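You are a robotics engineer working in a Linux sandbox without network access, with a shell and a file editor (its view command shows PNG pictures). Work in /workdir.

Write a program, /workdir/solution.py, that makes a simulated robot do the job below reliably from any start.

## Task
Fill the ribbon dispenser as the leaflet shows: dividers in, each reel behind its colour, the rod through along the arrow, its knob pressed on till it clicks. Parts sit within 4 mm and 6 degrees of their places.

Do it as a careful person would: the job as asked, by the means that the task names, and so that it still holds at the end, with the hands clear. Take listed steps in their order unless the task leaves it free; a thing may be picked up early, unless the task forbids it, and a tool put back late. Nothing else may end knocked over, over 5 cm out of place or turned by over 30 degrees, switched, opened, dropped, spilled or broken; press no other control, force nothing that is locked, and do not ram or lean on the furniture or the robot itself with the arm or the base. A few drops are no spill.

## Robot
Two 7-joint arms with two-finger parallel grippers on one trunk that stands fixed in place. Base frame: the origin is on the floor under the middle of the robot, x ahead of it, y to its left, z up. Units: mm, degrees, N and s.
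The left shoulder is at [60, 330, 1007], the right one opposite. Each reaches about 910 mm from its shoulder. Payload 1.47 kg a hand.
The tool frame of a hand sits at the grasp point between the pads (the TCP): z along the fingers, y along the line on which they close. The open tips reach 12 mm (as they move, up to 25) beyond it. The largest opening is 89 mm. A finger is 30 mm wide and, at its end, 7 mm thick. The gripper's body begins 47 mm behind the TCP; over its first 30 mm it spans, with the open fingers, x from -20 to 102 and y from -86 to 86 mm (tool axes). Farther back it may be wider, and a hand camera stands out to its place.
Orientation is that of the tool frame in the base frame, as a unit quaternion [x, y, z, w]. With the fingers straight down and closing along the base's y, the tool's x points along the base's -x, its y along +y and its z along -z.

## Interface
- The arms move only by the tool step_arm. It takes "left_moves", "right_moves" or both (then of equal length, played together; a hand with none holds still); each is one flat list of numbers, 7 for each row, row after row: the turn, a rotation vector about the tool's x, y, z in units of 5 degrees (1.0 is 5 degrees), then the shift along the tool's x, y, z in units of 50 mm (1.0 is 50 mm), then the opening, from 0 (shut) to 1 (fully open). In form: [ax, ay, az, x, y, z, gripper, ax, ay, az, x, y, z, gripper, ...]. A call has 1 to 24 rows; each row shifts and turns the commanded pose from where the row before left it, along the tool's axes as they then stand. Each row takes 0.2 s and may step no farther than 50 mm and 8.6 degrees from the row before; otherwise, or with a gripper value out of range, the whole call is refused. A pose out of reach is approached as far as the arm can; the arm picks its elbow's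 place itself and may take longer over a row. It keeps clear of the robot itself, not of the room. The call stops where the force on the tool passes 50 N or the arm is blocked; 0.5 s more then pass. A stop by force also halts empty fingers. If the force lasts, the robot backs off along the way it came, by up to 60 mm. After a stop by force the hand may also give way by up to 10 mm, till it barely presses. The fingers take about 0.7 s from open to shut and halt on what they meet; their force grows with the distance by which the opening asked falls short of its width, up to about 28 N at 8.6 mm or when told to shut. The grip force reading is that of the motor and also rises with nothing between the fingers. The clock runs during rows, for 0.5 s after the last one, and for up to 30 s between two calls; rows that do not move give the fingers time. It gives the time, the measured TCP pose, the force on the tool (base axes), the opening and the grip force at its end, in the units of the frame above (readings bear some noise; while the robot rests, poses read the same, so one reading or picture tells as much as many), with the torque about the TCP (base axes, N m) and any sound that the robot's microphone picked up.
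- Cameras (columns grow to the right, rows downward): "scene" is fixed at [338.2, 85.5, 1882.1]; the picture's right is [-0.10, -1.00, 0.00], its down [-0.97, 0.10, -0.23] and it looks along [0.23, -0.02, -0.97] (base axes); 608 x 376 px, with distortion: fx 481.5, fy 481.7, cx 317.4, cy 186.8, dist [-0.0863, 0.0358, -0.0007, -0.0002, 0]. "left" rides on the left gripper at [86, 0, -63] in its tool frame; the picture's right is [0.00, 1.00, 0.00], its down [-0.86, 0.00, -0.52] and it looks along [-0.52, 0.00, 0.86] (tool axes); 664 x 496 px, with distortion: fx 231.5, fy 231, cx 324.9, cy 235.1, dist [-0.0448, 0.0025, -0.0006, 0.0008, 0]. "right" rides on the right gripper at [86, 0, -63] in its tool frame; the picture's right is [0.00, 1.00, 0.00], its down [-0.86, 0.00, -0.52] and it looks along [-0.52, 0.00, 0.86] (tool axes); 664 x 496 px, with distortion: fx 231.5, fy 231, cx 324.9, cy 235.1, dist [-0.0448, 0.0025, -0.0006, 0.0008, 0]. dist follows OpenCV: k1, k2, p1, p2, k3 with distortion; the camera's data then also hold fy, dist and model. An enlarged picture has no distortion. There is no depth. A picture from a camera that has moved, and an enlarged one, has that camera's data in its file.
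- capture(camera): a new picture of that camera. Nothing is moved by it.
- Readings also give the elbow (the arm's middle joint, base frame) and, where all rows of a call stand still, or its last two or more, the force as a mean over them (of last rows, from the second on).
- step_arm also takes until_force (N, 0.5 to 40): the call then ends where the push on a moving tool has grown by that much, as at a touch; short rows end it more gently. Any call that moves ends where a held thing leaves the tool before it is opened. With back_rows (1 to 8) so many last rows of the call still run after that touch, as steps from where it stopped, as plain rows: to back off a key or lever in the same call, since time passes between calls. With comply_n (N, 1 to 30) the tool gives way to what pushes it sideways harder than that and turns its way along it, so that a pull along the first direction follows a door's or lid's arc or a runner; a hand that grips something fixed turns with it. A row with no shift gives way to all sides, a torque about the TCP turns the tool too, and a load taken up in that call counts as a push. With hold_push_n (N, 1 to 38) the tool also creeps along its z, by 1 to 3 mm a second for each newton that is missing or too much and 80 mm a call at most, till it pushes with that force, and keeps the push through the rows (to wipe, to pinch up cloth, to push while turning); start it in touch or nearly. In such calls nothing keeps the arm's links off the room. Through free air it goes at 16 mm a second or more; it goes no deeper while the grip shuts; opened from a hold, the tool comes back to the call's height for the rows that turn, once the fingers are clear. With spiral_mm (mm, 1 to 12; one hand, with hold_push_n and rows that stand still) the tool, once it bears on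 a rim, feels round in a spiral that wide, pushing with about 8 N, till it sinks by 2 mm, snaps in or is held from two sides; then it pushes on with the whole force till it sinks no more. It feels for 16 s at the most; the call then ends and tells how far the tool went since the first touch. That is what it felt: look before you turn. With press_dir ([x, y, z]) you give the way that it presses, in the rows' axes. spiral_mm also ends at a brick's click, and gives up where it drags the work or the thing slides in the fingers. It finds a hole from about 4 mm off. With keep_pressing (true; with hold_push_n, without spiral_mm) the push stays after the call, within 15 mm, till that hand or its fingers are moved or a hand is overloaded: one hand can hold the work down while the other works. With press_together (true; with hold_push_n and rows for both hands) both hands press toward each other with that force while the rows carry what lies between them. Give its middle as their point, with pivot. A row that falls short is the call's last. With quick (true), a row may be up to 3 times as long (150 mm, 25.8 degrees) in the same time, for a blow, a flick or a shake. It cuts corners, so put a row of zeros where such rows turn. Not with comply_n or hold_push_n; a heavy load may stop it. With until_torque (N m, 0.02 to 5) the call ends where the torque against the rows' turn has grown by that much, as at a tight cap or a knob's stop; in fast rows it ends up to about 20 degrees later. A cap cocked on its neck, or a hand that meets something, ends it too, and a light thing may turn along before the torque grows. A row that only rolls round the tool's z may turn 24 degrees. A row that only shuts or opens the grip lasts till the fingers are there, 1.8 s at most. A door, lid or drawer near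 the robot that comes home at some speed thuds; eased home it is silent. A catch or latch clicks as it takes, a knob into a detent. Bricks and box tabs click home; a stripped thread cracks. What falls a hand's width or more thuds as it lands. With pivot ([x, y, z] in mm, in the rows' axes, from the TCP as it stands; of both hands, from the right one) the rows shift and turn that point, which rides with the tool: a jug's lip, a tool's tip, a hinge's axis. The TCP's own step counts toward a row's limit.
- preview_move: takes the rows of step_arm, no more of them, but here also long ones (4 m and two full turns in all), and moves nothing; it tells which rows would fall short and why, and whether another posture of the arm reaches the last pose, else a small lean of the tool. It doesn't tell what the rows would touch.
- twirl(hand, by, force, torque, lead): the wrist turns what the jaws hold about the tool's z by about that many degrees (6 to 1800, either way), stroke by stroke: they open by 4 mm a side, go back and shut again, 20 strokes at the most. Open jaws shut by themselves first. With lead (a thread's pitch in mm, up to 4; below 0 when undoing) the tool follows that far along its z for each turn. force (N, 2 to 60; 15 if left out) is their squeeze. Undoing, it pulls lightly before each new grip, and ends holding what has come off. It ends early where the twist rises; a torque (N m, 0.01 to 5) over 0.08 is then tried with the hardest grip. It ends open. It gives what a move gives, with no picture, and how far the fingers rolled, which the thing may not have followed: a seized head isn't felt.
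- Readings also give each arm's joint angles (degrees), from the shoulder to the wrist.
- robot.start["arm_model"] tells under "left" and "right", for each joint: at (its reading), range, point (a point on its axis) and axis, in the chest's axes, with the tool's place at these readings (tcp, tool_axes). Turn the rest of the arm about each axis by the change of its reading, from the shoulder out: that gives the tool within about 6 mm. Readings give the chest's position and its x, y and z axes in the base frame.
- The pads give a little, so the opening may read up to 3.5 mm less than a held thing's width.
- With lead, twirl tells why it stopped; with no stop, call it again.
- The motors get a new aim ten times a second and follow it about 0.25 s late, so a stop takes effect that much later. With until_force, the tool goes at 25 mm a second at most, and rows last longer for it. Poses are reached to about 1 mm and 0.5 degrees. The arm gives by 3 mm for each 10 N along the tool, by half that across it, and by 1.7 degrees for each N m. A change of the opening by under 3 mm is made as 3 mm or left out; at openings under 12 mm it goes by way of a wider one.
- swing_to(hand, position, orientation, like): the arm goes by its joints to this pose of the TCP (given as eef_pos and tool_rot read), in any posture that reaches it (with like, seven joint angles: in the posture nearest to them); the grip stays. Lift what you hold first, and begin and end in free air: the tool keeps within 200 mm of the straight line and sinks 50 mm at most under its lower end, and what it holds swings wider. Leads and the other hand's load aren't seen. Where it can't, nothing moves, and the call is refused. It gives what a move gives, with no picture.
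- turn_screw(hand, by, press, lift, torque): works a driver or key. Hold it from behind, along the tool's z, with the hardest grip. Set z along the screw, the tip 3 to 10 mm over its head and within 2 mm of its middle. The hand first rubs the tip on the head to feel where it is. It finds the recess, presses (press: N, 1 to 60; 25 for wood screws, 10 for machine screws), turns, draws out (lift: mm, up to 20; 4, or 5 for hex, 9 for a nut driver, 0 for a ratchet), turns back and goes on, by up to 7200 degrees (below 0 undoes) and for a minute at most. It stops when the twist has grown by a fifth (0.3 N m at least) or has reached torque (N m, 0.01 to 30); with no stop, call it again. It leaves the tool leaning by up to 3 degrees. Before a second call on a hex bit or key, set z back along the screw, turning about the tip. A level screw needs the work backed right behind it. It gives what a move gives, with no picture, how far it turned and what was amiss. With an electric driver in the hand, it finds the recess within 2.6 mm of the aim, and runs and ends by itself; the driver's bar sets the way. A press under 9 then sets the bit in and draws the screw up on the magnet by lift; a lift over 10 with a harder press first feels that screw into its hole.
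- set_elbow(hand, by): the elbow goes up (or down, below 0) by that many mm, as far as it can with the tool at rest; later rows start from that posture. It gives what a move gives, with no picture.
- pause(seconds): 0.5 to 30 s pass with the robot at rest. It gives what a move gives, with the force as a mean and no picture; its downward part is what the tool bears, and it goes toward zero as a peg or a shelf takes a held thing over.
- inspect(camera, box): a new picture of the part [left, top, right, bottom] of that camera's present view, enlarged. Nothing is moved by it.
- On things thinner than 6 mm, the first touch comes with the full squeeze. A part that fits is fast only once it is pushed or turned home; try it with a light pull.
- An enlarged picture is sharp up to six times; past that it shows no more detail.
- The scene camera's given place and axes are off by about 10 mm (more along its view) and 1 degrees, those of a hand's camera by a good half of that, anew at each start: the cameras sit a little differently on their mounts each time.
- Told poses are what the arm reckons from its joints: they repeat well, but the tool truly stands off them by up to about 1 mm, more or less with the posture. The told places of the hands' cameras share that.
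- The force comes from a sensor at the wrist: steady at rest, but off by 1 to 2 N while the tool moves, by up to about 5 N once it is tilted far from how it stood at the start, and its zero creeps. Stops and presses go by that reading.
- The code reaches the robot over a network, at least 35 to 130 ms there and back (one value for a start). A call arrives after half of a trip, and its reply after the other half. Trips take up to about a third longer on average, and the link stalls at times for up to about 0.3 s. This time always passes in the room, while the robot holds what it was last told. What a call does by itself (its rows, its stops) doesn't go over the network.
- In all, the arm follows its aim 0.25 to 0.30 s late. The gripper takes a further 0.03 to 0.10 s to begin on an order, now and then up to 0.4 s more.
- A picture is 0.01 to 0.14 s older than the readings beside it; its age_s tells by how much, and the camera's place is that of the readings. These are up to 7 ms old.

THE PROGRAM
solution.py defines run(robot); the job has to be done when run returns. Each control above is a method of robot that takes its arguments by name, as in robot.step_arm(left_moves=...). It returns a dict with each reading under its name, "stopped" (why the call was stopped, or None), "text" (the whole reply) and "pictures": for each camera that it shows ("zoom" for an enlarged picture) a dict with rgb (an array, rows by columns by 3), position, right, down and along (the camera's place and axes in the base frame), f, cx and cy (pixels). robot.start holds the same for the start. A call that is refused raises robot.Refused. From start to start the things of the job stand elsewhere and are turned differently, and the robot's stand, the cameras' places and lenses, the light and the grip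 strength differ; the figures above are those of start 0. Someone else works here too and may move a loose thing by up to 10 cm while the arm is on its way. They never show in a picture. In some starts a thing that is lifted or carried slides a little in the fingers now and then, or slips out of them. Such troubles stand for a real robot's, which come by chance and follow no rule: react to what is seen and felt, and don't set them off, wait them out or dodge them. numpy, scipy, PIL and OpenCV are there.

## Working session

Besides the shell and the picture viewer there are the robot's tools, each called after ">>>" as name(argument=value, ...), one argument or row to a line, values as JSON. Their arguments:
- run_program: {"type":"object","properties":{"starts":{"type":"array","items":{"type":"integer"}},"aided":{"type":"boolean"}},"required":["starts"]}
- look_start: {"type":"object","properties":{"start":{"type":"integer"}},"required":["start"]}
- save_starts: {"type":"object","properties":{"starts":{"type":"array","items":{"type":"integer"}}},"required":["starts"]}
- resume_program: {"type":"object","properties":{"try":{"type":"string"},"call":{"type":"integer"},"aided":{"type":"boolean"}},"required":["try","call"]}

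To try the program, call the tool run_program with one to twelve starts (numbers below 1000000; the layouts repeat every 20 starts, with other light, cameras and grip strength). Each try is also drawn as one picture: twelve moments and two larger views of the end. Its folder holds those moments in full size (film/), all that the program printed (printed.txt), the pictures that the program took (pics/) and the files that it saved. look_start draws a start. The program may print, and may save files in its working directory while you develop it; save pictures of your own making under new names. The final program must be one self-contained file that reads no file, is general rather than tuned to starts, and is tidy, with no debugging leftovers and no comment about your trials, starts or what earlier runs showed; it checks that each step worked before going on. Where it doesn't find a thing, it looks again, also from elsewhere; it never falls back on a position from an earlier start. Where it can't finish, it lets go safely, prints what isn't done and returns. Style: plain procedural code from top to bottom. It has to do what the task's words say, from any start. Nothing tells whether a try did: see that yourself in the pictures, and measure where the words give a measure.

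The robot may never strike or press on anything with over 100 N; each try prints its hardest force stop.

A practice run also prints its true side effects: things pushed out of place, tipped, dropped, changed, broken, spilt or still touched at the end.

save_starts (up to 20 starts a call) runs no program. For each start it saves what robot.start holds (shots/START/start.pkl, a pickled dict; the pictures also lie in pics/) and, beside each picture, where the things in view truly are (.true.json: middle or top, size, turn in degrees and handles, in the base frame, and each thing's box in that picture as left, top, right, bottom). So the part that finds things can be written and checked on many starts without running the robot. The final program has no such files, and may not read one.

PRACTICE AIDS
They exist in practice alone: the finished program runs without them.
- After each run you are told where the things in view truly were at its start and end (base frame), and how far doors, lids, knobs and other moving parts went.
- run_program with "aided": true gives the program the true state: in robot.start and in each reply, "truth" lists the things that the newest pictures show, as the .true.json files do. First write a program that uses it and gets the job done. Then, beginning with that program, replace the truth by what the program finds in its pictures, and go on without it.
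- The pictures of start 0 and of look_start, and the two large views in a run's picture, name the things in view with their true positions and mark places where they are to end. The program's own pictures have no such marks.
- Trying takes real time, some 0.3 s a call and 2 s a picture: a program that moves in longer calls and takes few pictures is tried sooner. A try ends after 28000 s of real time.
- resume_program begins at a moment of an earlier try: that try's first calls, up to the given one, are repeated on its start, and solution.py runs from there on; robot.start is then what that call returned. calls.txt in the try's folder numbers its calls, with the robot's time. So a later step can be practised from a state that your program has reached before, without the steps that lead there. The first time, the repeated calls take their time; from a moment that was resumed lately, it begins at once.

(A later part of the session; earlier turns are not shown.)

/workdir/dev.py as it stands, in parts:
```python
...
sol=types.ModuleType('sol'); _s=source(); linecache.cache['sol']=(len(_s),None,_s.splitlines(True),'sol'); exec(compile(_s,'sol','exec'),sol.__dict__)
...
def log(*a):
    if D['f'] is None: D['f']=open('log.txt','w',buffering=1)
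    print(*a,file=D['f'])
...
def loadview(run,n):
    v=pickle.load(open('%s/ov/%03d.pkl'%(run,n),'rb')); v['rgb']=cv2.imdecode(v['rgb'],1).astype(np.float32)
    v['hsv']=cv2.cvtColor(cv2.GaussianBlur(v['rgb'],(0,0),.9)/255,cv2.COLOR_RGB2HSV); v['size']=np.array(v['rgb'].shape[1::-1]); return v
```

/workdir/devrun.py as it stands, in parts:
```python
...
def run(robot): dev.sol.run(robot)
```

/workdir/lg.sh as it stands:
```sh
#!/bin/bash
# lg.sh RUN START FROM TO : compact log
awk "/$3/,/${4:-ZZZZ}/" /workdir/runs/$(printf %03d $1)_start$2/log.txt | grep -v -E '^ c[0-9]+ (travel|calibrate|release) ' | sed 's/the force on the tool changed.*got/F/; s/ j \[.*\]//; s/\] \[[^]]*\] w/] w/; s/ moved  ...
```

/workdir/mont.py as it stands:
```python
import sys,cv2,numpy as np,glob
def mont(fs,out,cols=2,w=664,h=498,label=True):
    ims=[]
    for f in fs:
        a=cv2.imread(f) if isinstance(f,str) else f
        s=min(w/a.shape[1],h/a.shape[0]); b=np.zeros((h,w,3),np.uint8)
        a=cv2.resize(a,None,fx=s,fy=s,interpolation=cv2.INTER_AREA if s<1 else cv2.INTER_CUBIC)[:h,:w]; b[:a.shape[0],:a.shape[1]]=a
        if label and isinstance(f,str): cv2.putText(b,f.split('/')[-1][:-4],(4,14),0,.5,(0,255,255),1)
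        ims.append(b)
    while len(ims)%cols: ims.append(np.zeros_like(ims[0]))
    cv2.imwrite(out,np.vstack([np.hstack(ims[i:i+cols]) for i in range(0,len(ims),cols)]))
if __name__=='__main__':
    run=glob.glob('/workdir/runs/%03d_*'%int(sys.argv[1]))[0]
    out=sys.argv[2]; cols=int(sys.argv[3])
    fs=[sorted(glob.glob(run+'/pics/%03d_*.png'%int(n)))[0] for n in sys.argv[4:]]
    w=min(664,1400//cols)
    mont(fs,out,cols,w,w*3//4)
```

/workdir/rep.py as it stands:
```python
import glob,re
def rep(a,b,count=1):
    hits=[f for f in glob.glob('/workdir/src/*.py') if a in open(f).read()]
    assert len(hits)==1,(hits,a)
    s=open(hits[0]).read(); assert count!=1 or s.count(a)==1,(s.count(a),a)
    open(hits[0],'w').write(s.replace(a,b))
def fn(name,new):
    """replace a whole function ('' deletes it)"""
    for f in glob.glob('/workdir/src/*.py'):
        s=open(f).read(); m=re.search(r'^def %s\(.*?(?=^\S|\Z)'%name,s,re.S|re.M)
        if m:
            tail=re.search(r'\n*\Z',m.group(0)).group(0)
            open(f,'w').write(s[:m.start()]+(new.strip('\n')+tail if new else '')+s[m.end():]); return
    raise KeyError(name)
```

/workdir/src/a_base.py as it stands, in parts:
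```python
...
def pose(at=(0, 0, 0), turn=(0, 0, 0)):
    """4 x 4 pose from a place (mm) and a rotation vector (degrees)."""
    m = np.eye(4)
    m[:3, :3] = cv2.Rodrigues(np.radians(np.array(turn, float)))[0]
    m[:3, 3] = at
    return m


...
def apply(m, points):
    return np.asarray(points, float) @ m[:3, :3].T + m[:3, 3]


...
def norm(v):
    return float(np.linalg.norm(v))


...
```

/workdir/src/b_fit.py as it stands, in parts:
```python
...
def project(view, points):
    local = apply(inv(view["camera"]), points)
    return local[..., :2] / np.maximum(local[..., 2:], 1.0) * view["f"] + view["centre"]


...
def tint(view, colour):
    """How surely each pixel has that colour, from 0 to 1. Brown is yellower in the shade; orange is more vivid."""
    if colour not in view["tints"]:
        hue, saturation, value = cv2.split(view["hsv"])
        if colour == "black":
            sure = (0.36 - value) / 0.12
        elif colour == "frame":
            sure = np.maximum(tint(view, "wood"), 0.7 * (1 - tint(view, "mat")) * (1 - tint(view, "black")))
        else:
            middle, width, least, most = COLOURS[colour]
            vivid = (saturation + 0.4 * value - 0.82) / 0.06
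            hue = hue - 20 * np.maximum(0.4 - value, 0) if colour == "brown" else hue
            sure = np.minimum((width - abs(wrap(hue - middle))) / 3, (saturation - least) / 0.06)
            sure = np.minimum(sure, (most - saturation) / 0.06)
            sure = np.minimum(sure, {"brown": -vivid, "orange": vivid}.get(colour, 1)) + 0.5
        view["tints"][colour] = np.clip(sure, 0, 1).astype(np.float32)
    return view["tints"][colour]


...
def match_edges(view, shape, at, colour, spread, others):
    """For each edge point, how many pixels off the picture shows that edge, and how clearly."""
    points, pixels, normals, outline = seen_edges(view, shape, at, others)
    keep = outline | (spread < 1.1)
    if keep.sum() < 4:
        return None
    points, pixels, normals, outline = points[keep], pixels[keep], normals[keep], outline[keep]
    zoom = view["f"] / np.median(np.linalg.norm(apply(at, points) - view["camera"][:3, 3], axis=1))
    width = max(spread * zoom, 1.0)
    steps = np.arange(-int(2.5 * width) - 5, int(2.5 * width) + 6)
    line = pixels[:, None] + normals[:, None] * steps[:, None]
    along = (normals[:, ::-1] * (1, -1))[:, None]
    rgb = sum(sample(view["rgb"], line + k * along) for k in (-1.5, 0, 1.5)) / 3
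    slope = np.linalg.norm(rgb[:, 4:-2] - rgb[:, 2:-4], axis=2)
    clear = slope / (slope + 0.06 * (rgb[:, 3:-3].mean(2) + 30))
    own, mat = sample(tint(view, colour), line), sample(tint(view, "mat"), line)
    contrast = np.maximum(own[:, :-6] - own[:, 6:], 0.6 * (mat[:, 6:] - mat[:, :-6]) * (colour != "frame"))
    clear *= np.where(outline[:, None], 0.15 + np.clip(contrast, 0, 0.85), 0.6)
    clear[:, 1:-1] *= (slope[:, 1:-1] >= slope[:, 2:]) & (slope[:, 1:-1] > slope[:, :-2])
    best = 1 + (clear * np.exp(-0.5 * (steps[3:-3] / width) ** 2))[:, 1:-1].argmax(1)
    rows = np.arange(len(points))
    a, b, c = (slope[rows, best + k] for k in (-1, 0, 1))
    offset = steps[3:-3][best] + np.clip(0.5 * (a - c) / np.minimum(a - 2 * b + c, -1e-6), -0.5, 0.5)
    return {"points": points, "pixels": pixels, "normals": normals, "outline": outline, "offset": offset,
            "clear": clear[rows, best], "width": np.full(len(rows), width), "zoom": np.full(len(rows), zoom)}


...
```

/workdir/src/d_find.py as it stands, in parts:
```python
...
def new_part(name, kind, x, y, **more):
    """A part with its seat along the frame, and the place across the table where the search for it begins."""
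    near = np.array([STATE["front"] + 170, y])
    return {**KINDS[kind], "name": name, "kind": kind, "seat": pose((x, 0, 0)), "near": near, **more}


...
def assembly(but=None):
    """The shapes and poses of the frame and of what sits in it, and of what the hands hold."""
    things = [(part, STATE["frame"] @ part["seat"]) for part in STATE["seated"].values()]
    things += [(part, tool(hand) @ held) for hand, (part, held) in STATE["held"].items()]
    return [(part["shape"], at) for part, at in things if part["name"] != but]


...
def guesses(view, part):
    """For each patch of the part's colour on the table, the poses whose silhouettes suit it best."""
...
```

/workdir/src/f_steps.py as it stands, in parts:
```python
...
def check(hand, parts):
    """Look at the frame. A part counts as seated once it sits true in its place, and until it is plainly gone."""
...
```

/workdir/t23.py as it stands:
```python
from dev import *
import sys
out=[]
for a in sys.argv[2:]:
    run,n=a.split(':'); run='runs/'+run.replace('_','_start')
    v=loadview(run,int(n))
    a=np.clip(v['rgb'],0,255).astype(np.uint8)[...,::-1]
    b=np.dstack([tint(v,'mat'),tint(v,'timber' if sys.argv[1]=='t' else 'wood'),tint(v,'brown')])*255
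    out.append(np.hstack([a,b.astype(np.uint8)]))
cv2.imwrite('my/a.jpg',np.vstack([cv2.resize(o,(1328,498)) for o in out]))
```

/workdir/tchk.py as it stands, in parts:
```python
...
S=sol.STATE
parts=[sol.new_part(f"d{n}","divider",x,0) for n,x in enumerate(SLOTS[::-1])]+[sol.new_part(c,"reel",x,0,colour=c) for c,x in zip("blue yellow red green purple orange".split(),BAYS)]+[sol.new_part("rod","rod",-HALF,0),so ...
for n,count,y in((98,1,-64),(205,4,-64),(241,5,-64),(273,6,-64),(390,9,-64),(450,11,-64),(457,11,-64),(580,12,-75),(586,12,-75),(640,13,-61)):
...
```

```bash
cd /workdir; ./lg.sh 16 6 'insert_divider divider 1' 'insert_divider divider 2' | cut -c1-130 | head -50; ./lg.sh 16 15 'start_rod' 'let_go'; ls runs | sed 's/_.*//' | uniq -c | tr '\n' ' '; du -sh runs
```

```text
>> insert_divider divider 1
>> find divider 1
 fit14 recognise DIVIDER pics [89] q0.75 [644.4 279.9 771.5|87.5 -2.5 88.9] vs [4.4 0. 3.4] yaw -90.0 tilt 0
 c90 find l: [488.7 375.2 930.3] h0 err [-0.3 0.25 0.05] w 88.8 F [-0.1, -0.1, 0.8] 
 fit15 recognise DIVIDER pics [89, 91] q0.69 [635.9 280.6 770.4|-0.0 -0.6 90.1] vs [-1.1 0.7 -0.6] yaw -90.0 tilt 0
<< find [635.9 280.6 770.4|-0.0 -0.6 90.1]
>> take left divider 1
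 fit16 take DIVIDER pics [94] q0.85 [636.8 280.8 771.0|-0.0 0.3 -89.9] vs [-0.2 0.8 -0. ] yaw -90.0 tilt 0
 c95 take l: [630.8 280.5 828.1] h0 err [0.15 0.18 0.34] w 27.5 F [0.1, -0.3, 0.4] 
 c96 take l: [630.9 280.3 787.8] h0 err [ 0.25 -0.42 0.04] w 27.5 F [0.1, -0.2, 0.6] 
 c97 take l: [631. 280.3 787.9] h0 w 4.1 F [0.1, 0.0, 0.5] 
 ! call 98 stopped in row 7 (left hand): the held thing left the tool; the commanded pose is now the measured one []
 c98 carry l: [628.9 259.5 853.2] h0 err [ 40.99 359.12 0.01] w 0.0 F [-0.1, -0.1, 0.2] STOP
>> let_go
PRINT Trouble: the divider 1 slipped out.
>> check left
 TRUE 105 ribbon divider [643.0, 280.0, 768.0] -90.0 0 was [637. 280. 768.]
 fit17 locate_frame FRAME pics [105] q0.99 [592.7 -23.5 775.2|0.0 0.1 -89.5] vs [-0.3 0.5 -0.8] yaw -89.0 tilt 0
<< check 0 0.06/0.3
>> insert_divider divider 1
>> find divider 1
 fit18 recognise DIVIDER pics [109] q0.93 [638.1 329.9 766.6|-0.2 -1.6 89.5] vs [ 1.1 2. -4.4] yaw -90.0 tilt 0
 c110 find l: [488.7 425.8 929.9] h0 err [-0.3 0.88 -0.35] w 88.8 F [-0.2, -0.2, 0.4] 
 fit19 recognise DIVIDER pics [109, 111] q0.67 [636.5 329.2 770.2|-0.5 -1.8 90.0] vs [-0.5 1.3 -0.8] yaw -90.0 tilt 0
<< find [636.5 329.2 770.2|-0.5 -1.8 90.0]
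>> take left divider 1
 fit20 take DIVIDER pics [114] q0.77 [636.8 328.8 771.7|0.4 1.4 -90.0] vs [-0.2 0.8 0.7] yaw -90.0 tilt 0
 c115 take l: [631.1 327.5 828.9] h0 err [0.51 0.42 0.45] w 28.1 F [-0.4, -0.3, 0.3] 
 c116 take l: [630.5 327.8 788. ] h-0 err [-0.09 -0.56 -0.47] w 28.1 F [-0.2, -0.1, 0.4] 
 c117 take l: [630.5 327.8 788.1] h-0 w 4.1 F [-0.1, -0.4, 0.7] 
 c119 carry l: [587.3 -98.8 852.3] h1 err [ 0.16 0.75 -0.39] w 4.1 F [-0.3, -0.3, 0.0] 
 c122 insert_divider l: [587.4 -98.8 819.3] h1 err [ 0.27 0.78 -0.3 ] w 4.1 F [0.0, -0.2, 0.6] 
 TRUE 123 ribbon divider [593.0, -100.0, 799.0] -89.0 0 was [637. 184. 768.]
 fit21 locate_frame FRAME pics [123] q0.98 [592.9 -23.0 775.7|0.0 0.0 -89.4] vs [-0.1 1. -0.3] yaw -89.0 tilt 0
 fit22 insert_divider FRAME pics [123, 124] q1.00 [592.8 -22.9 775.7|-0.0 -0.0 -89.4] vs [-0.2 1.1 -0.3] yaw -89.0 tilt 0
 fit23 locate_frame FRAME pics [125] q0.97 [593.3 -23.8 776.2|-0.0 0.0 -89.5] vs [0.3 0.2 0.2] yaw -89.0 tilt 0
 fit24 witness FRAME pics [125, 126] q0.94 [593.3 -23.7 776.3|-0.0 0.2 -89.5] vs [0.3 0.3 0.3] yaw -89.0 tilt 0
 fit25 regard DIVIDER pics [126] q0.95 [593.3 -98.9 801.9|-0.4 -0.1 -89.4] vs [ 0.3 1. -0.1] yaw -89.0 tilt 0
 c127 insert_divider l: [587.9 -98. 813.2] h1 err [0.32 0.76 0.1 ] w 4.1 F [-0.1, -0.2, 0.6] 
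 ! call 128 stopped in row 10 (left hand): F []
 c128 insert_divider l: [588. -99.4 793. ] h1 err [ 0.43 -0.63 0.9 ] w 4.1 F [0.1, -0.3, 0.8] STOP
>> check left
 TRUE 137 ribbon divider [594.0, -100.0, 773.0] -89.0 0 was [ 593. -100. 799.]
 fit26 locate_frame FRAME pics [137] q0.99 [593.1 -23.3 775.5|-0.0 0.0 -89.4] vs [ 0.1 0.7 -0.5] yaw -89.0 tilt 0
<< check 1 0.69/0.4
>> insert_divider divider 2
>> start_rod rod
>> find rod
 fit101 recognise ROD pics [441] q0.95 [594.3 298.9 762.1|-0.0 -1.7 -89.8] vs [0.7 0.5 2.6] yaw 0.0 tilt 90
 c442 find l: [536.5 394.7 930.3] h-0 err [-0.5 0.8 0.5] w 88.7 F [0.3, 0.3, -0.2] 
 fit102 recognise ROD pics [441, 443] q0.76 [593.6 316.0 761.9|-0.5 2.4 94.1] vs [ -8.7 254.1 -6.1] yaw 0.0 tilt 90
<< find [593.6 316.0 761.9|-0.5 2.4 94.1]
>> take left rod
 fit103 take ROD pics [446] q0.22 [594.1 316.6 761.2|-0.1 4.0 91.9] vs [ -3.9 254.7 -10.1] yaw 0.0 tilt 90
>> let_go
>> start_rod rod
>> find rod
 fit107 recognise ROD pics [470] q0.62 [594.0 297.8 760.0|-0.0 -0.5 -89.9] vs [ 0.2 -0.7 -1.9] yaw 0.0 tilt 90
 c471 find l: [537.3 203. 929.1] h0 err [ 0.3 0.17 -0.7 ] w 88.7 F [0.3, 0.4, -0.4] 
 fit108 recognise ROD pics [470, 472] q0.78 [594.4 298.7 762.7|-0.0 -0.1 -89.9] vs [ 0.5 0.2 -0.1] yaw 0.0 tilt 90
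<< find [594.4 298.7 762.7|-0.0 -0.1 -89.9]
>> take left rod
 fit109 take ROD pics [475] q0.67 [594.2 298.7 762.4|-0.0 -0.2 -89.9] vs [ 0.4 0.2 -0.2] yaw 0.0 tilt 90
 c476 take l: [593.9 305.6 818.2] h90 err [-0.31 -0.13 -0.19] w 34.7 F [0.3, 0.4, -0.3] 
 c477 take l: [593.7 305.7 778.6] h90 err [-0.51 -0.03 0.21] w 34.7 F [0.5, 0.4, -0.3] 
 c478 take l: [593.7 305.8 778.6] h90 w 22.0 F [0.6, 0.4, -0.4] 
 c479 carry l: [539.6 293.7 837.1] h90 err [0.2 0.29 0.08] w 22.0 F [0.6, 0.2, -0.5] 
 c480 start_rod l: [539.9 293.6 826.5] h90 err [ 0.5 0.19 -0.12] w 22.0 F [0.4, 0.2, -0.5] 
 TRUE 483 ribbon rod [541.0, 168.0, 811.0] 1.0 90 was [594. 180. 763.]
 fit110 locate_frame FRAME pics [483] q0.97 [539.4 -113.3 775.7|-0.1 -0.0 -90.0] vs [ 0.4 -0.3 -0.3] yaw -90.0 tilt 0
 fit111 witness FRAME pics [483, 484] q0.97 [539.4 -113.5 775.7|-0.1 0.0 -90.0] vs [ 0.4 -0.5 -0.3] yaw -90.0 tilt 0
 fit112 locate_frame FRAME pics [487] q0.88 [539.7 -113.3 775.6|-0.1 -0.1 -90.1] vs [ 0.7 -0.4 -0.4] yaw -90.0 tilt 0
 fit113 witness FRAME pics [487, 488] q0.91 [539.8 -113.5 775.4|-0.1 -0.1 -90.0] vs [ 0.8 -0.5 -0.6] yaw -90.0 tilt 0
 fit114 regard ROD pics [483, 484, 487, 488, 489] q0.70 [539.7 286.9 811.0|0.0 0.4 -89.1] vs [ 0.5 0.4 -0.8] yaw 1.0 tilt 90
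 c490 start_rod l: [539. 292.8 790.8] h90 err [-0.42 -0.2 -0.18] w 21.7 F [0.3, 0.4, -0.5] 
 TRUE 494 ribbon rod [539.0, 167.0, 776.0] -1.0 90 was [541. 168. 811.]
 fit115 locate_frame FRAME pics [494] q0.94 [539.4 -113.6 775.6|-0.1 -0.0 -90.0] vs [ 0.3 -0.6 -0.4] yaw -90.0 tilt 0
 fit116 witness FRAME pics [494, 495] q0.92 [539.4 -113.8 775.6|-0.1 0.0 -90.0] vs [ 0.3 -0.8 -0.4] yaw -90.0 tilt 0
 fit117 locate_frame FRAME pics [498] q0.87 [539.7 -113.4 775.8|-0.1 -0.1 -90.2] vs [ 0.7 -0.4 -0.2] yaw -90.0 tilt 0
 fit118 witness FRAME pics [498, 499] q0.91 [539.7 -113.7 775.5|-0.1 -0.0 -90.0] vs [ 0.7 -0.7 -0.5] yaw -90.0 tilt 0
 fit119 regard ROD pics [494, 495, 498, 499, 500] q0.78 [539.2 285.4 774.8|-0.1 -0.5 -89.8] vs [ 0.6 -0.1 -0.2] yaw -1.0 tilt 90
 fit120 watch_frame FRAME pics [504] q0.90 [539.3 -113.3 775.9|-0.2 -0.1 -90.0] vs [ 0.3 -0.3 -0.1] yaw -90.0 tilt 0
 c505 start_rod l: [539.7 274.4 792. ] h90 err [ 0.3 -0.26 0.43] w 21.7 F [0.2, 0.6, -0.8] 
 c506 start_rod l: [539.2 256.6 791.8] h89 err [-0.23 -0.06 0.21] w 21.7 F [0.5, 0.4, -0.7] 
 TRUE 507 ribbon rod [539.0, 131.0, 776.0] 0.0 90 was [539. 167. 776.]
 fit121 watch_frame FRAME pics [507] q0.91 [539.0 -113.4 775.8|-0.2 -0.1 -89.8] vs [-0.1 -0.5 -0.2] yaw -90.0 tilt 0
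 c508 start_rod l: [539.5 218.3 791.6] h90 err [ 0.01 -0.36 -0.04] w 21.7 F [0.3, 0.7, -0.7] 
 TRUE 509 ribbon rod [539.0, 93.0, 776.0] 0.0 90 was [539. 131. 776.]
 fit122 watch_frame FRAME pics [509] q0.94 [539.0 -113.5 775.8|-0.2 -0.1 -89.8] vs [-0. -0.5 -0.2] yaw -90.0 tilt 0
 c510 start_rod l: [539.6 178.7 791. ] h90 err [ 0.05 0.04 -0.7 ] w 21.7 F [0.2, 0.4, -0.5] 
 TRUE 511 ribbon rod [539.0, 53.0, 776.0] -1.0 90 was [539. 93. 776.]
 fit123 watch_frame FRAME pics [511] q0.94 [539.1 -113.5 775.8|-0.2 -0.1 -89.8] vs [ 0.1 0.5 -0.2] yaw -90.0 tilt 0
 c512 start_rod l: [539.5 138.4 791.9] h90 err [-0.12 -0.26 0.15] w 21.7 F [0.4, 0.7, -0.5] 
 TRUE 513 ribbon rod [539.0, 13.0, 775.0] 1.0 90 was [539. 53. 776.]
 fit124 watch_frame FRAME pics [513] q0.94 [539.1 -113.4 775.8|-0.1 -0.0 -89.8] vs [ 0.1 0.6 -0.2] yaw -90.0 tilt 0
 c514 start_rod l: [539.9 98.2 791.6] h90 err [ 0.22 -0.46 -0.2 ] w 21.7 F [0.3, 0.6, -0.5] 
 TRUE 515 ribbon rod [539.0, -27.0, 775.0] 1.0 90 was [539. 13. 775.]
 fit125 watch_frame FRAME pics [515] q0.91 [539.1 -113.5 775.9|-0.1 -0.0 -89.8] vs [ 0.1 0.5 -0.1] yaw -90.0 tilt 0
 c516 start_rod l: [539.3 62.7 791.6] h89 err [-0.43 -0.96 -0.25] w 21.7 F [0.5, 0.6, -0.6] 
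 TRUE 517 ribbon rod [538.0, -63.0, 777.0] -1.0 90 was [539. -27. 775.]
 fit126 watch_frame FRAME pics [517] q0.95 [538.9 -113.5 775.9|-0.1 -0.0 -89.8] vs [-0.1 0.5 -0.1] yaw -90.0 tilt 0
 fit127 locate_frame FRAME pics [525] q0.84 [539.9 -113.2 775.9|-0.1 0.0 -89.8] vs [ 0.8 0.8 -0.1] yaw -90.0 tilt 0
 c528 insert_rod l: [538.9 159.4 790. ] h90 err [-0.22 0.16 -0.37] w 0.0 F [0.3, 0.5, -0.3] 
 c529 insert_rod l: [539.6 39.1 789.6] h90 err [ 0.14 -0.14 -0.71] w 0.0 F [0.2, 1.7, -0.5] 
 c530 insert_rod l: [539.6 49. 860.2] h90 err [ 0.07 -0.17 0.25] w 0.0 F [0.3, 0.6, -0.5] 
>> check left
 TRUE 534 ribbon rod [539.0, -112.0, 775.0] 0.0 90 was [538. -63. 777.]
 fit128 locate_frame FRAME pics [534] q0.85 [539.5 -113.9 776.2|-0.1 0.1 -89.9] vs [0.4 0.1 0.2] yaw -90.0 tilt 0
<< check 12 0.89/1.7 0.82/0.6 0.96/0.3 0.64/0.3 0.79/0.2 0.89/1.3 0.72/0.9 0.80/1.1 0.73/1.1 0.78/1.1 0.67/1.2 0.83/0.3
>> press_knob knob
>> find knob
 fit129 recognise KNOB pics [540] q1.10 [660.5 -51.9 751.3|-0.0 0.0 -90.6] vs [0.5 0.1 0.3] yaw 0.0 tilt 90
 c541 find r: [ 536.9 -147. 930.6] h-0 err [-0.1 -0.08 0.8 ] w 88.3 F [1.4, -0.3, -1.0] 
 fit130 recognise KNOB pics [540, 542] q1.08 [660.3 -51.9 750.1|-0.0 -0.1 -90.7] vs [ 0.3 0.1 -0.9] yaw 0.0 tilt 90
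<< find [660.3 -51.9 750.1|-0.0 -0.1 -90.7]
>> face_hole knob
 fit131 face_hole KNOB pics [547] q0.92 [660.4 -51.2 750.7|-0.0 0.1 -90.8] vs [ 0.4 0.8 -0.3] yaw 0.0 tilt 90
 fit132 face_hole KNOB pics [553] q0.89 [660.8 -50.9 750.3|0.0 0.1 89.2] vs [ 0.8 1.1 -0.7] yaw 0.0 tilt 90
<< face_hole [660.3 -51.9 750.1|-0.0 -0.1 -90.7]
>> take right knob
 fit133 take KNOB pics [557] q1.00 [660.4 -51.6 750.6|0.0 0.0 -90.8] vs [ 0.4 0.4 -0.4] yaw 0.0 tilt 90
 c558 take r: [660.2 -66.6 808.7] h89 err [ 0.01 -0.74 0.23] w 34.4 F [0.9, -1.1, -1.2] 
 c559 take r: [660.2 -66.4 768.5] h89 err [ 0.01 -0.54 0.03] w 34.4 F [1.1, -1.1, -0.8] 
 c560 take r: [660.2 -66.4 768.5] h89 w 22.0 F [1.1, -1.1, -1.0] 
 c561 carry r: [ 538.9 -282.6 838.8] h90 err [-1.04 0.63 0.13] w 22.0 F [0.8, -1.2, -1.8] 
 c564 press_knob l: [539.4 39.3 790.7] h90 err [ 0.3 0.22 -0. ] w 0.0 F [0.5, 0.8, -0.4] 
 c565 press_knob r: [ 539.5 -282.8 793.4] h90 err [-0.44 0.43 -0.48] w 22.0 F [1.0, -0.7, -1.0] 
 TRUE 566 rod end knob [539.0, -269.0, 776.0] 0.0 90 was [660. -52. 751.]
 fit134 locate_frame FRAME pics [566] q0.88 [539.0 -114.1 775.7|-0.1 0.1 -89.9] vs [-0. -0.1 -0.3] yaw -90.0 tilt 0
 fit135 regard KNOB pics [567] q0.55 [539.5 -268.7 775.3|0.0 -0.0 -89.9] vs [-0.5 0.3 -0.7] yaw 0.0 tilt 90
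 c568 press_knob r: [ 538.8 -276.8 793.4] h90 err [-0.46 -0.05 -0.21] w 22.0 F [0.7, -1.5, -1.0] 
 c569 press_knob r: [ 539.5 -261.8 793.4] h90 err [ 0.26 -0.05 -0.23] w 22.0 F [0.7, -1.5, -1.1] 
 c570 press_knob r: [ 539.6 -259.4 794.3] h90 err [ 0.37 -0.65 0.67] w 22.0 F [0.7, -3.9, -1.2] 
 c571 press_knob r: [ 539.1 -257.8 793.4] h90 err [-0.13 -2.05 -0.24] w 22.0 F [1.2, -6.6, -1.0] 
 c572 press_knob r: [ 539.8 -256.4 793.8] h90 err [ 0.58 -3.65 0.16] w 22.0 F [0.8, -8.9, -1.2] STOP
 c573 press_knob r: [ 539.5 -253.1 793.9] h89 err [ 0.28 -3.35 0.26] w 22.0 F [0.4, -12.6, -1.1] STOP
 ! call 574 None ['heard: snap']
 c574 press_knob r: [ 539.3 -248.8 793.3] h90 err [ 0.09 -2.05 -0.35] w 22.0 F [1.0, -15.9, -1.3] 
 c575 press_knob l: [538.7 62.9 790.7] h90 err [-0.05 -1. 0.44] w 0.0 F [0.5, 0.5, -0.3] 
>> check right
 TRUE 584 dispenser frame [537.0, -95.0, 768.0] -90.0 0 was [ 539. -113. 768.]
 TRUE 584 ribbon divider [536.0, -19.0, 773.0] -90.0 0 was [539. -37. 773.]
 TRUE 584 ribbon divider [537.0, -57.0, 773.0] -90.0 0 was [539. -75. 773.]
 TRUE 584 ribbon divider [537.0, -171.0, 773.0] -90.0 0 was [ 539. -189. 773.]
 TRUE 584 ribbon divider [537.0, -133.0, 773.0] -90.0 0 was [ 539. -151. 773.]
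 TRUE 584 ribbon divider [537.0, -95.0, 773.0] -90.0 0 was [ 539. -113. 773.]
 TRUE 584 blue satin reel [538.0, 1.0, 776.0] -180.0 90 was [540. -18. 776.]
 TRUE 584 yellow satin reel [537.0, -38.0, 776.0] -179.0 90 was [540. -56. 776.]
 TRUE 584 red satin reel [537.0, -76.0, 776.0] -180.0 90 was [539. -94. 776.]
 TRUE 584 green satin reel [538.0, -114.0, 776.0] 0.0 90 was [ 540. -133. 776.]
 TRUE 584 purple satin reel [538.0, -152.0, 776.0] 1.0 90 was [ 540. -170. 776.]
 TRUE 584 orange satin reel [539.0, -190.0, 776.0] -179.0 90 was [ 541. -208. 776.]
 TRUE 584 ribbon rod [536.0, -92.0, 775.0] 0.0 90 was [ 539. -112. 775.]
 TRUE 584 rod end knob [537.0, -225.0, 775.0] 1.0 90 was [ 539. -269. 776.]
 fit136 locate_frame FRAME pics [584] q0.94 [536.9 -94.9 775.8|-0.1 0.0 -89.5] vs [-0.2 0.2 -0.2] yaw -90.0 tilt 0
<< check 13 0.84/0.5 0.79/0.5 0.88/0.4 0.92/0.4 0.86/0.6 0.76/1.8 0.80/1.4 0.80/1.1 0.63/0.8 0.63/1.2 0.67/1.6 0.25/0.4 0.62/0.7
PRINT The dispenser is filled.
>> let_go
      1 002       1 003       1 004       1 005       1 006      12 007       1 008       1 009       3 010      10 011       1 012       4 013       8 014      12 015       8 016 5.9G	runs
```

```bash
cd /workdir; cat > reg.py <<'E'
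"""regression helpers on saved views"""
import dev,glob,re,sys,tcol
from dev import *
from multiprocessing import Pool
from tcol import tpose
cv2.setNumThreads(1)
def view(run,n):
    if int(run[5:8])>=16: return loadview(run,n)
    tcol.MAT=sol.MAT; return tcol.view(run,n)
def setstate(v):
    S=sol.STATE; S.update({k:x for k,x in v['state'].items() if x is not None}); S['held']={}
    S['seated']={n:{**sol.KINDS[k],'name':n,'kind':k,'seat':s} for n,k,s in v['seated']}
def finds(run):
    L=open(run+'/log.txt').read()
    for name,body in re.findall(r'>> find ([a-z 0-9]+)\n(.*?)(?=\n>>|\n<< find)',L,re.S):
        m=re.search(r'recognise \w+ pics \[(\d+)\]',body)
        if m: yield name,int(m.group(1))
def part_of(name,y):
    kind=next(k for k in sol.KINDS if k in name)
    p=sol.new_part(name,kind,0,y,**({'colour':name.split()[0]} if kind=='reel' else {})); return p
def error(v,part,at):
    key=part.get('colour') if part['kind']=='reel' else part['kind']
    T=[M for s,M,k in filter(None,map(tpose,v['truth'])) if k==key]
    if not T: return None
    M=min(T,key=lambda M:norm((M-at)[:3,3])); d=M[:3,0]@at[:3,0]
    return norm((M-at)[:3,3]),np.degrees(np.arccos(np.clip(d if key=='rod' else abs(d),-1,1)))
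E
cat > t24.py <<'E'
from reg import *
kinds=sys.argv[1].split(',')
def one(run):
    out=[]
    for name,n in finds(run):
        if not any(k in name for k in kinds) or not os.path.exists('%s/ov/%03d.pkl'%(run,n-1)): continue
        v=view(run,n-1); setstate(v); part=part_of(name,v['camera'][1,3])
        if 'back' not in sol.STATE: continue
        t=time.time(); G=sol.guesses(v,part); t=time.time()-t
        E=[error(v,part,g[0]) for g in G[:4]]
        out.append((run[5:],n-1,name,[None if e is None else (round(e[0]),round(e[1])) for e in E],round(t,1)))
    return out
if __name__=='__main__':
    R=[r for o in Pool(2).map(one,sorted(glob.glob('runs/01[56]_*'))) for r in o]
    bad=[r for r in R if not r[3] or (r[3][0] and (r[3][0][0]>15 or r[3][0][1]>(8 if 'rod' in r[2] or 'frame' in r[2] else 100)))]
    print(len(R),'bad',len(bad),'time',np.mean([r[4] for r in R]))
    for r in bad[:25]: print(*r)
E
time python t24.py rod,frame
```

```text
124 bad 46 time 1.75241935483871
015_start0 39 rod [(41, 0), (10, 0)] 2.6
015_start0 78 rod [(41, 0), (10, 0), (537, 120)] 3.4
015_start11 84 rod [(39, 0), (9, 0), (68, 0), (198, 180)] 3.8
015_start11 106 rod [(39, 0), (11, 0), (9, 0), (48, 0)] 3.9
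015_start2 39 rod [(197, 180), (42, 0), (9, 0), (437, 87)] 4.0
015_start2 45 frame [(25, 1)] 0.6
015_start2 92 rod [(41, 0), (9, 0), (543, 180)] 3.4
015_start2 440 rod [(196, 180), (41, 0), (9, 0), (109, 0)] 1.4
015_start4 39 rod [(196, 180), (10, 0)] 3.3
015_start5 86 frame [(18, 0), (54, 0), (263, 80)] 1.2
015_start7 403 rod [(74, 26)] 0.6
015_start7 425 rod [(74, 26)] 1.0
015_start7 447 rod [(74, 26), (220, 154)] 0.9
015_start7 469 rod [(74, 26), (221, 154)] 1.1
015_start7 491 rod [(74, 26), (220, 154)] 0.8
015_start7 513 rod [(74, 26)] 1.0
015_start7 535 rod [(75, 26), (219, 154), (219, 154)] 0.9
015_start7 557 rod [(78, 29)] 0.8
015_start8 39 rod [(41, 0), (9, 0)] 2.0
015_start9 45 frame [(25, 0)] 0.6
015_start9 62 rod [(40, 1), (9, 1), (196, 179), (236, 179)] 2.2
016_start11 41 rod [(39, 0), (199, 180), (9, 0), (66, 0)] 3.8
016_start13 41 rod [(39, 0), (40, 0), (9, 0), (86, 0)] 3.8
016_start16 51 rod [(39, 0), (9, 0), (197, 180), (393, 60)] 4.3
016_start17 41 rod [(39, 0), (9, 0), (41, 0), (196, 180)] 4.3
real	1m50.378s
user	3m37.724s
sys	0m0.407s
```

```bash
cd /workdir; cat > t25.py <<'E'
from reg import *
def one(run):
    out=[]
    for name,n in finds(run):
        if not any(k in name for k in ('rod','knob')) or not os.path.exists('%s/ov/%03d.pkl'%(run,n-1)): continue
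        v=view(run,n-1); setstate(v)
        heat=cv2.GaussianBlur(tint(v,'brown'),(0,0),5)
        for s,M,k in filter(None,map(tpose,v['truth'])):
            def at(p):
                u=project(v,apply(M,p)).astype(int)
                return heat[u[1]-4:u[1]+5,u[0]-4:u[0]+5].max() if ((u>10)&(u<v['size']-10)).all() else np.nan
            if k=='rod' and abs(M[2,3]-763)<2: out.append((at((-9,0,0)),at((32,0,-3)),at((205,0,-3)),v['f']/norm(M[:3,3]-v['camera'][:3,3]),int(run[5:8]),int(run.split('start')[1]),n-1))
    return out
if __name__=='__main__':
    R=np.array([r for o in Pool(2).map(one,sorted(glob.glob('runs/01[456]_*'))) for r in o])
    print(len(R)); print(np.nanpercentile(R[:,:4],[0,5,25,50,75,95,100],axis=0).T)
    print(R[np.argsort(R[:,0])[:5]]); print(R[np.argsort(-np.nan_to_num(R[:,1]))[:5]])
E
time python t25.py
```

```text
100
[[0.01 0.82 0.83 0.84 0.85 0.88 0.89]
 [0.   0.02 0.06 0.08 0.12 0.36 0.51]
 [0.   0.   0.04 0.07 0.1  0.3  0.33]
 [0.49 0.59 0.74 0.77 0.82 0.83 0.84]]
[[  0.01   0.12   0.1    0.61  16.    17.   636.  ]
 [  0.07   0.12   0.18   0.79  16.    17.   644.  ]
 [  0.82   0.05   0.06   0.68  14.     7.   436.  ]
 [  0.82   0.03   0.07   0.64  14.     7.   516.  ]
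 [  0.82   0.03   0.04   0.68  14.     7.   417.  ]]
[[  0.85   0.51   0.31   0.79  15.    11.    84.  ]
 [  0.85   0.46   0.33   0.79  16.    11.    41.  ]
 [  0.85   0.46   0.3    0.78  15.    11.    39.  ]
 [  0.85   0.41   0.3    0.79  15.    11.    62.  ]
 [  0.84   0.37   0.3    0.78  15.    11.   106.  ]]
real	0m1.803s
user	0m2.947s
sys	0m0.233s
```

```bash
cd /workdir; python t23.py t 016_15:470 016_15:443 ; python - <<'E'
import cv2,numpy as np
a=cv2.imread('/workdir/my/a.jpg'); b=np.hstack([cv2.imread('/workdir/runs/016_start15/ov/'+f) for f in('f107_470.jpg','f102_443.jpg')])
cv2.imwrite('/workdir/my/a.jpg',np.vstack([a,b]))
E
```

```text
(no output)
```

View /workdir/my/a.jpg

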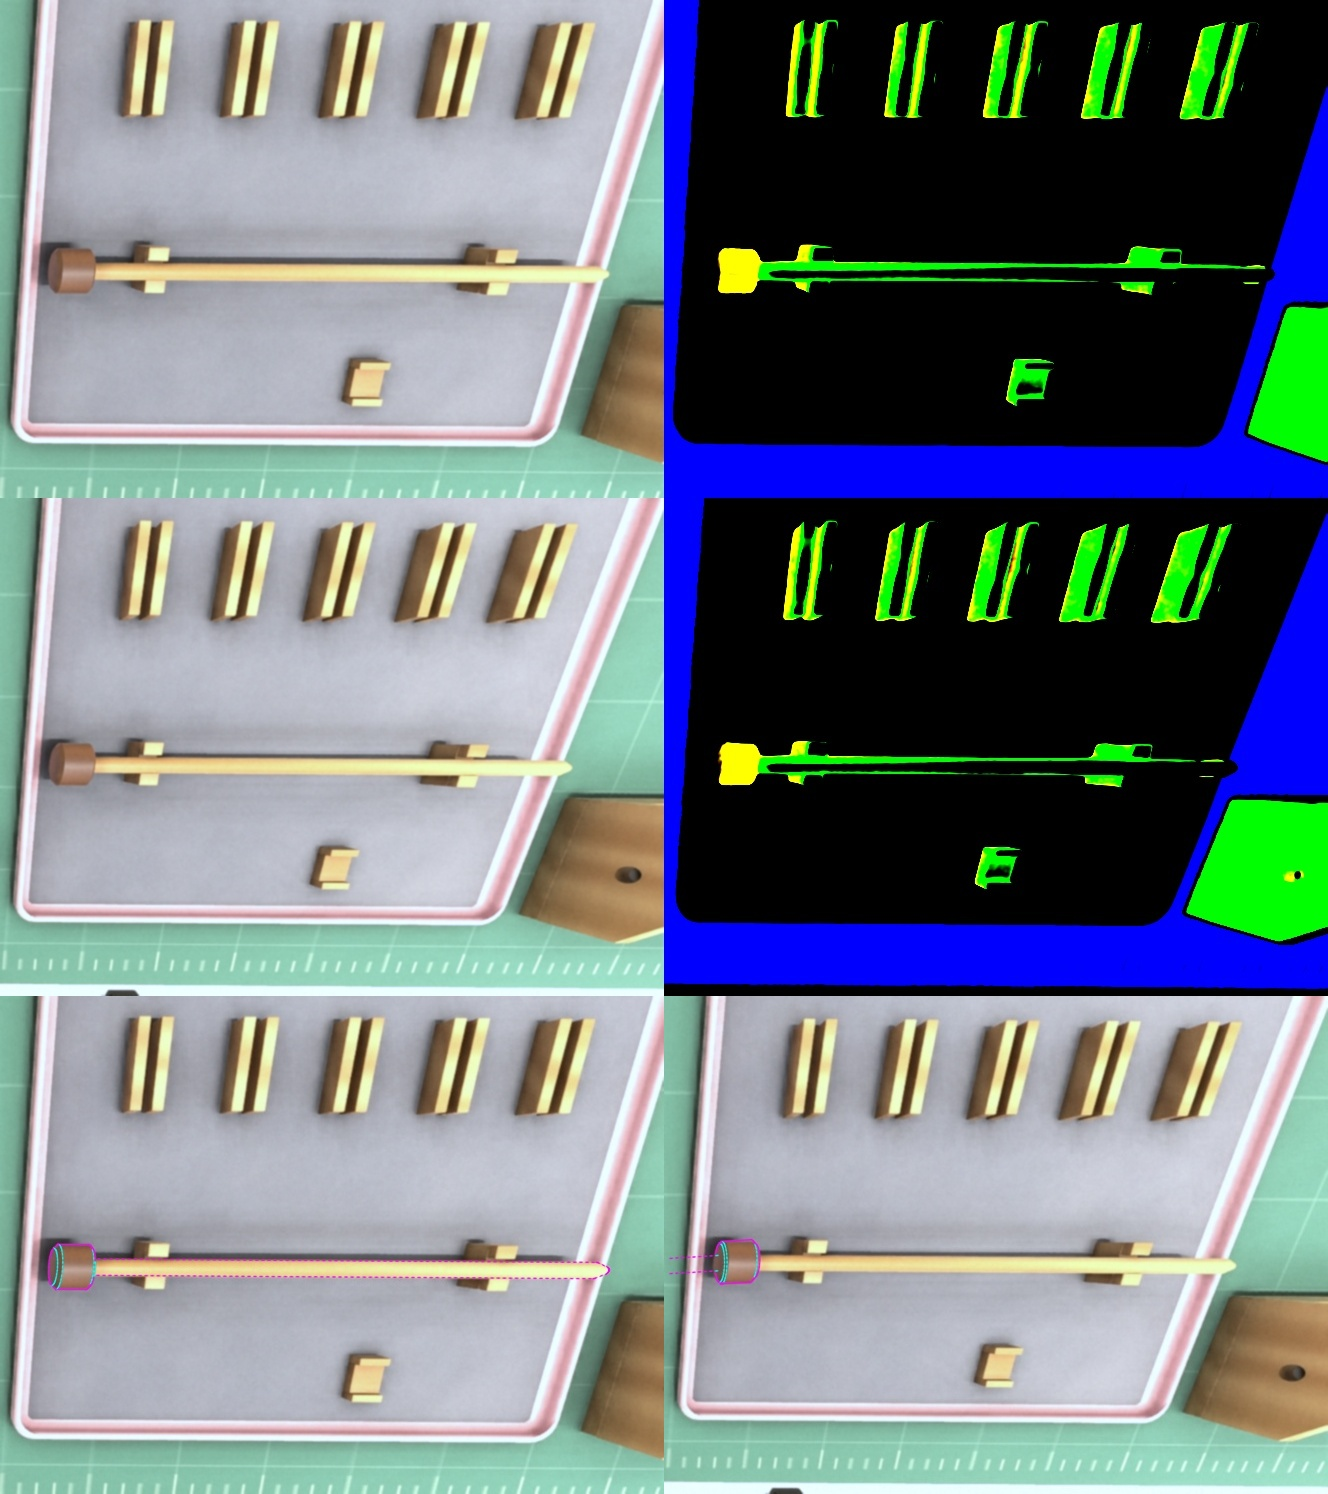

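```bash
cd /workdir; cp -r src src_016; cat > t26.py <<'E'
"""check(): shares of occupied and empty seats"""
from reg import *
def one(run):
    out=[]; L=open(run+'/log.txt').read()
    for n,p in re.findall(r'locate_frame FRAME pics \[(\d+)\] q\S+ \[(.*?)\].*\n<< check',L):
        v=view(run,int(n)); setstate(v); a=np.array(p.replace('|',' ').split(),float)
        F=pose(a[:3]); F[:3,:3]=Rotation.from_euler('xyz',a[3:],degrees=True).as_matrix(); sol.STATE['frame']=F
        T=[(t['name'],apply(inv(F),t['centre'])) for t in v['truth']]
        P=[sol.new_part('divider %d'%n,'divider',x,0) for n,x in enumerate(SLOTS[::-1],1)]
        P+=[sol.new_part(c+' reel','reel',x,0,colour=c) for c,x in zip('blue yellow red green purple orange'.split(),BAYS)]
        P+=[sol.new_part('rod','rod',-120,0),sol.new_part('knob','knob',130.5,0)]
        def occ(p):
            key=p['colour']+' satin' if p['kind']=='reel' else 'ribbon rod' if p['kind']=='rod' else p['kind']
            c=p['seat'][:3,3]+((118.3,0,0) if key=='ribbon rod' else (0,0,-3) if key=='divider' else 0)
            d=min([norm(q-c) for nm,q in T if key in nm],default=999); return 1 if d<4 else 0 if d>30 else None
        O=[occ(p) for p in P]; last=max([i for i,o in enumerate(O) if o],default=-1)
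        sol.STATE['seated']={'frame':{'name':'frame','shape':FRAME,'seat':pose()},**{p['name']:p for p,o in zip(P,O) if o}}
        for p,o in list(zip(P,O))[:last+2]:
            if o is None: continue
            seat=F@p['seat']; at,q=sol.fit([(v,p['shape'])],seat,p['play'],p['colour'],COARSE[1:],sol.assembly(p['name']))
            out.append((p['kind'],o,q,norm((inv(seat)@at)[:3,3]),run[5:],n,p['name'],v['hand']))
    return out
if __name__=='__main__':
    R=[r for o in Pool(2).map(one,sorted(glob.glob(sys.argv[1] if len(sys.argv)>1 else 'runs/01[56]_*'))) for r in o]
    for k in ('divider','reel','rod','knob'):
        for o in (1,0):
            A=sorted([r for r in R if r[:2]==(k,o)],key=lambda r:r[2]*(1 if o else -1))
            if A: print(k,o,len(A),np.percentile([r[2] for r in A],[0,1,5,50,95,99,100]),'off',np.percentile([r[3] for r in A],[50,99,100]),[r[4:7] for r in A[:2]])
E
time python t26.py
python - <<'E'
from rep import *
rep('''    """How surely each pixel has that colour, from 0 to 1. Brown is yellower in the shade; orange is more vivid."""''',
'''    """How surely each pixel has that colour, from 0 to 1. Brown is yellower in the shade, and pale wood in glare;
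    orange is more vivid than brown."""''')
rep('''            hue = hue - 20 * np.maximum(0.4 - value, 0) if colour == "brown" else hue
''','''            if colour == "brown":
                hue = hue - 20 * np.maximum(0.4 - value, 0)
            elif colour in ("wood", "timber"):
                hue = np.clip(middle, hue - 130 * np.maximum(value - 0.8, 0), hue)
''')
rep('''    clear *= np.where(outline''','''    if colour == "brown":
        light = rgb.sum(2) + 1
        contrast = np.maximum(contrast, own[:, :-6] * np.minimum(3 - 3 * light[:, :-6] / light[:, 6:], 0.7))
    clear *= np.where(outline''')
E
time python t26.py
```

```text
divider 1 828 [0.17 0.29 0.37 0.85 0.96 0.97 0.99] off [0.42 2.84 3.31] [('016_start13', '345', 'divider 5'), ('016_start13', '365', 'divider 5')]
divider 0 103 [0.   0.   0.   0.09 0.23 0.25 0.27] off [1.16 2.51 2.85] [('016_start11', '114', 'divider 2'), ('016_start11', '631', 'divider 4')]
reel 1 365 [0.43 0.47 0.61 0.74 0.86 0.92 0.93] off [1.07 2.77 3.33] [('015_start7', '414', 'blue reel'), ('015_start7', '502', 'blue reel')]
reel 0 79 [0. 0. 0. 0. 0. 0. 0.] off [0.88 2.   2.06] [('015_start0', '270', 'blue reel'), ('015_start0', '295', 'yellow reel')]
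rod 1 14 [0.5  0.51 0.53 0.7  0.89 0.89 0.89] off [0.41 0.71 0.72] [('016_start15', '584', 'rod'), ('015_start5', '520', 'rod')]
rod 0 30 [0.   0.   0.   0.01 0.08 0.13 0.14] off [0.7  5.35 5.44] [('016_start17', '459', 'rod'), ('016_start6', '412', 'rod')]
knob 1 7 [0.58 0.59 0.63 0.96 0.99 1.   1.  ] off [0.85 1.15 1.15] [('016_start15', '584', 'knob'), ('015_start4', '497', 'knob')]
knob 0 7 [0.   0.   0.   0.   0.09 0.12 0.12] off [0.04 2.14 2.27] [('015_start0', '509', 'knob'), ('015_start2', '503', 'knob')]
divider 1 828 [0.33 0.54 0.66 0.89 0.97 0.98 0.99] off [0.42 3.34 3.47] [('015_start7', '414', 'divider 5'), ('015_start7', '502', 'divider 5')]
divider 0 103 [0.   0.   0.   0.09 0.25 0.26 0.26] off [1.16 2.61 2.85] [('016_start11', '114', 'divider 2'), ('016_start11', '540', 'divider 2')]
reel 1 365 [0.43 0.47 0.61 0.74 0.86 0.92 0.93] off [1.07 2.77 3.33] [('015_start7', '414', 'blue reel'), ('015_start7', '502', 'blue reel')]
reel 0 79 [0. 0. 0. 0. 0. 0. 0.] off [0.88 2.   2.06] [('015_start0', '270', 'blue reel'), ('015_start0', '295', 'yellow reel')]
rod 1 14 [0.5  0.51 0.53 0.69 0.86 0.86 0.86] off [0.41 0.71 0.72] [('016_start15', '584', 'rod'), ('015_start5', '520', 'rod')]
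rod 0 30 [0.   0.   0.   0.01 0.11 0.13 0.14] off [0.75 5.35 5.44] [('016_start17', '459', 'rod'), ('015_start5', '406', 'rod')]
knob 1 7 [0.58 0.59 0.63 0.96 0.99 1.   1.  ] off [0.85 1.15 1.15] [('016_start15', '584', 'knob'), ('015_start4', '497', 'knob')]
knob 0 7 [0.   0.   0.   0.   0.09 0.12 0.12] off [0.04 2.14 2.27] [('015_start0', '509', 'knob'), ('015_start2', '503', 'knob')]
real	0m23.080s
user	0m44.683s
sys	0m0.371s

real	0m22.795s
user	0m44.552s
sys	0m0.351s
```

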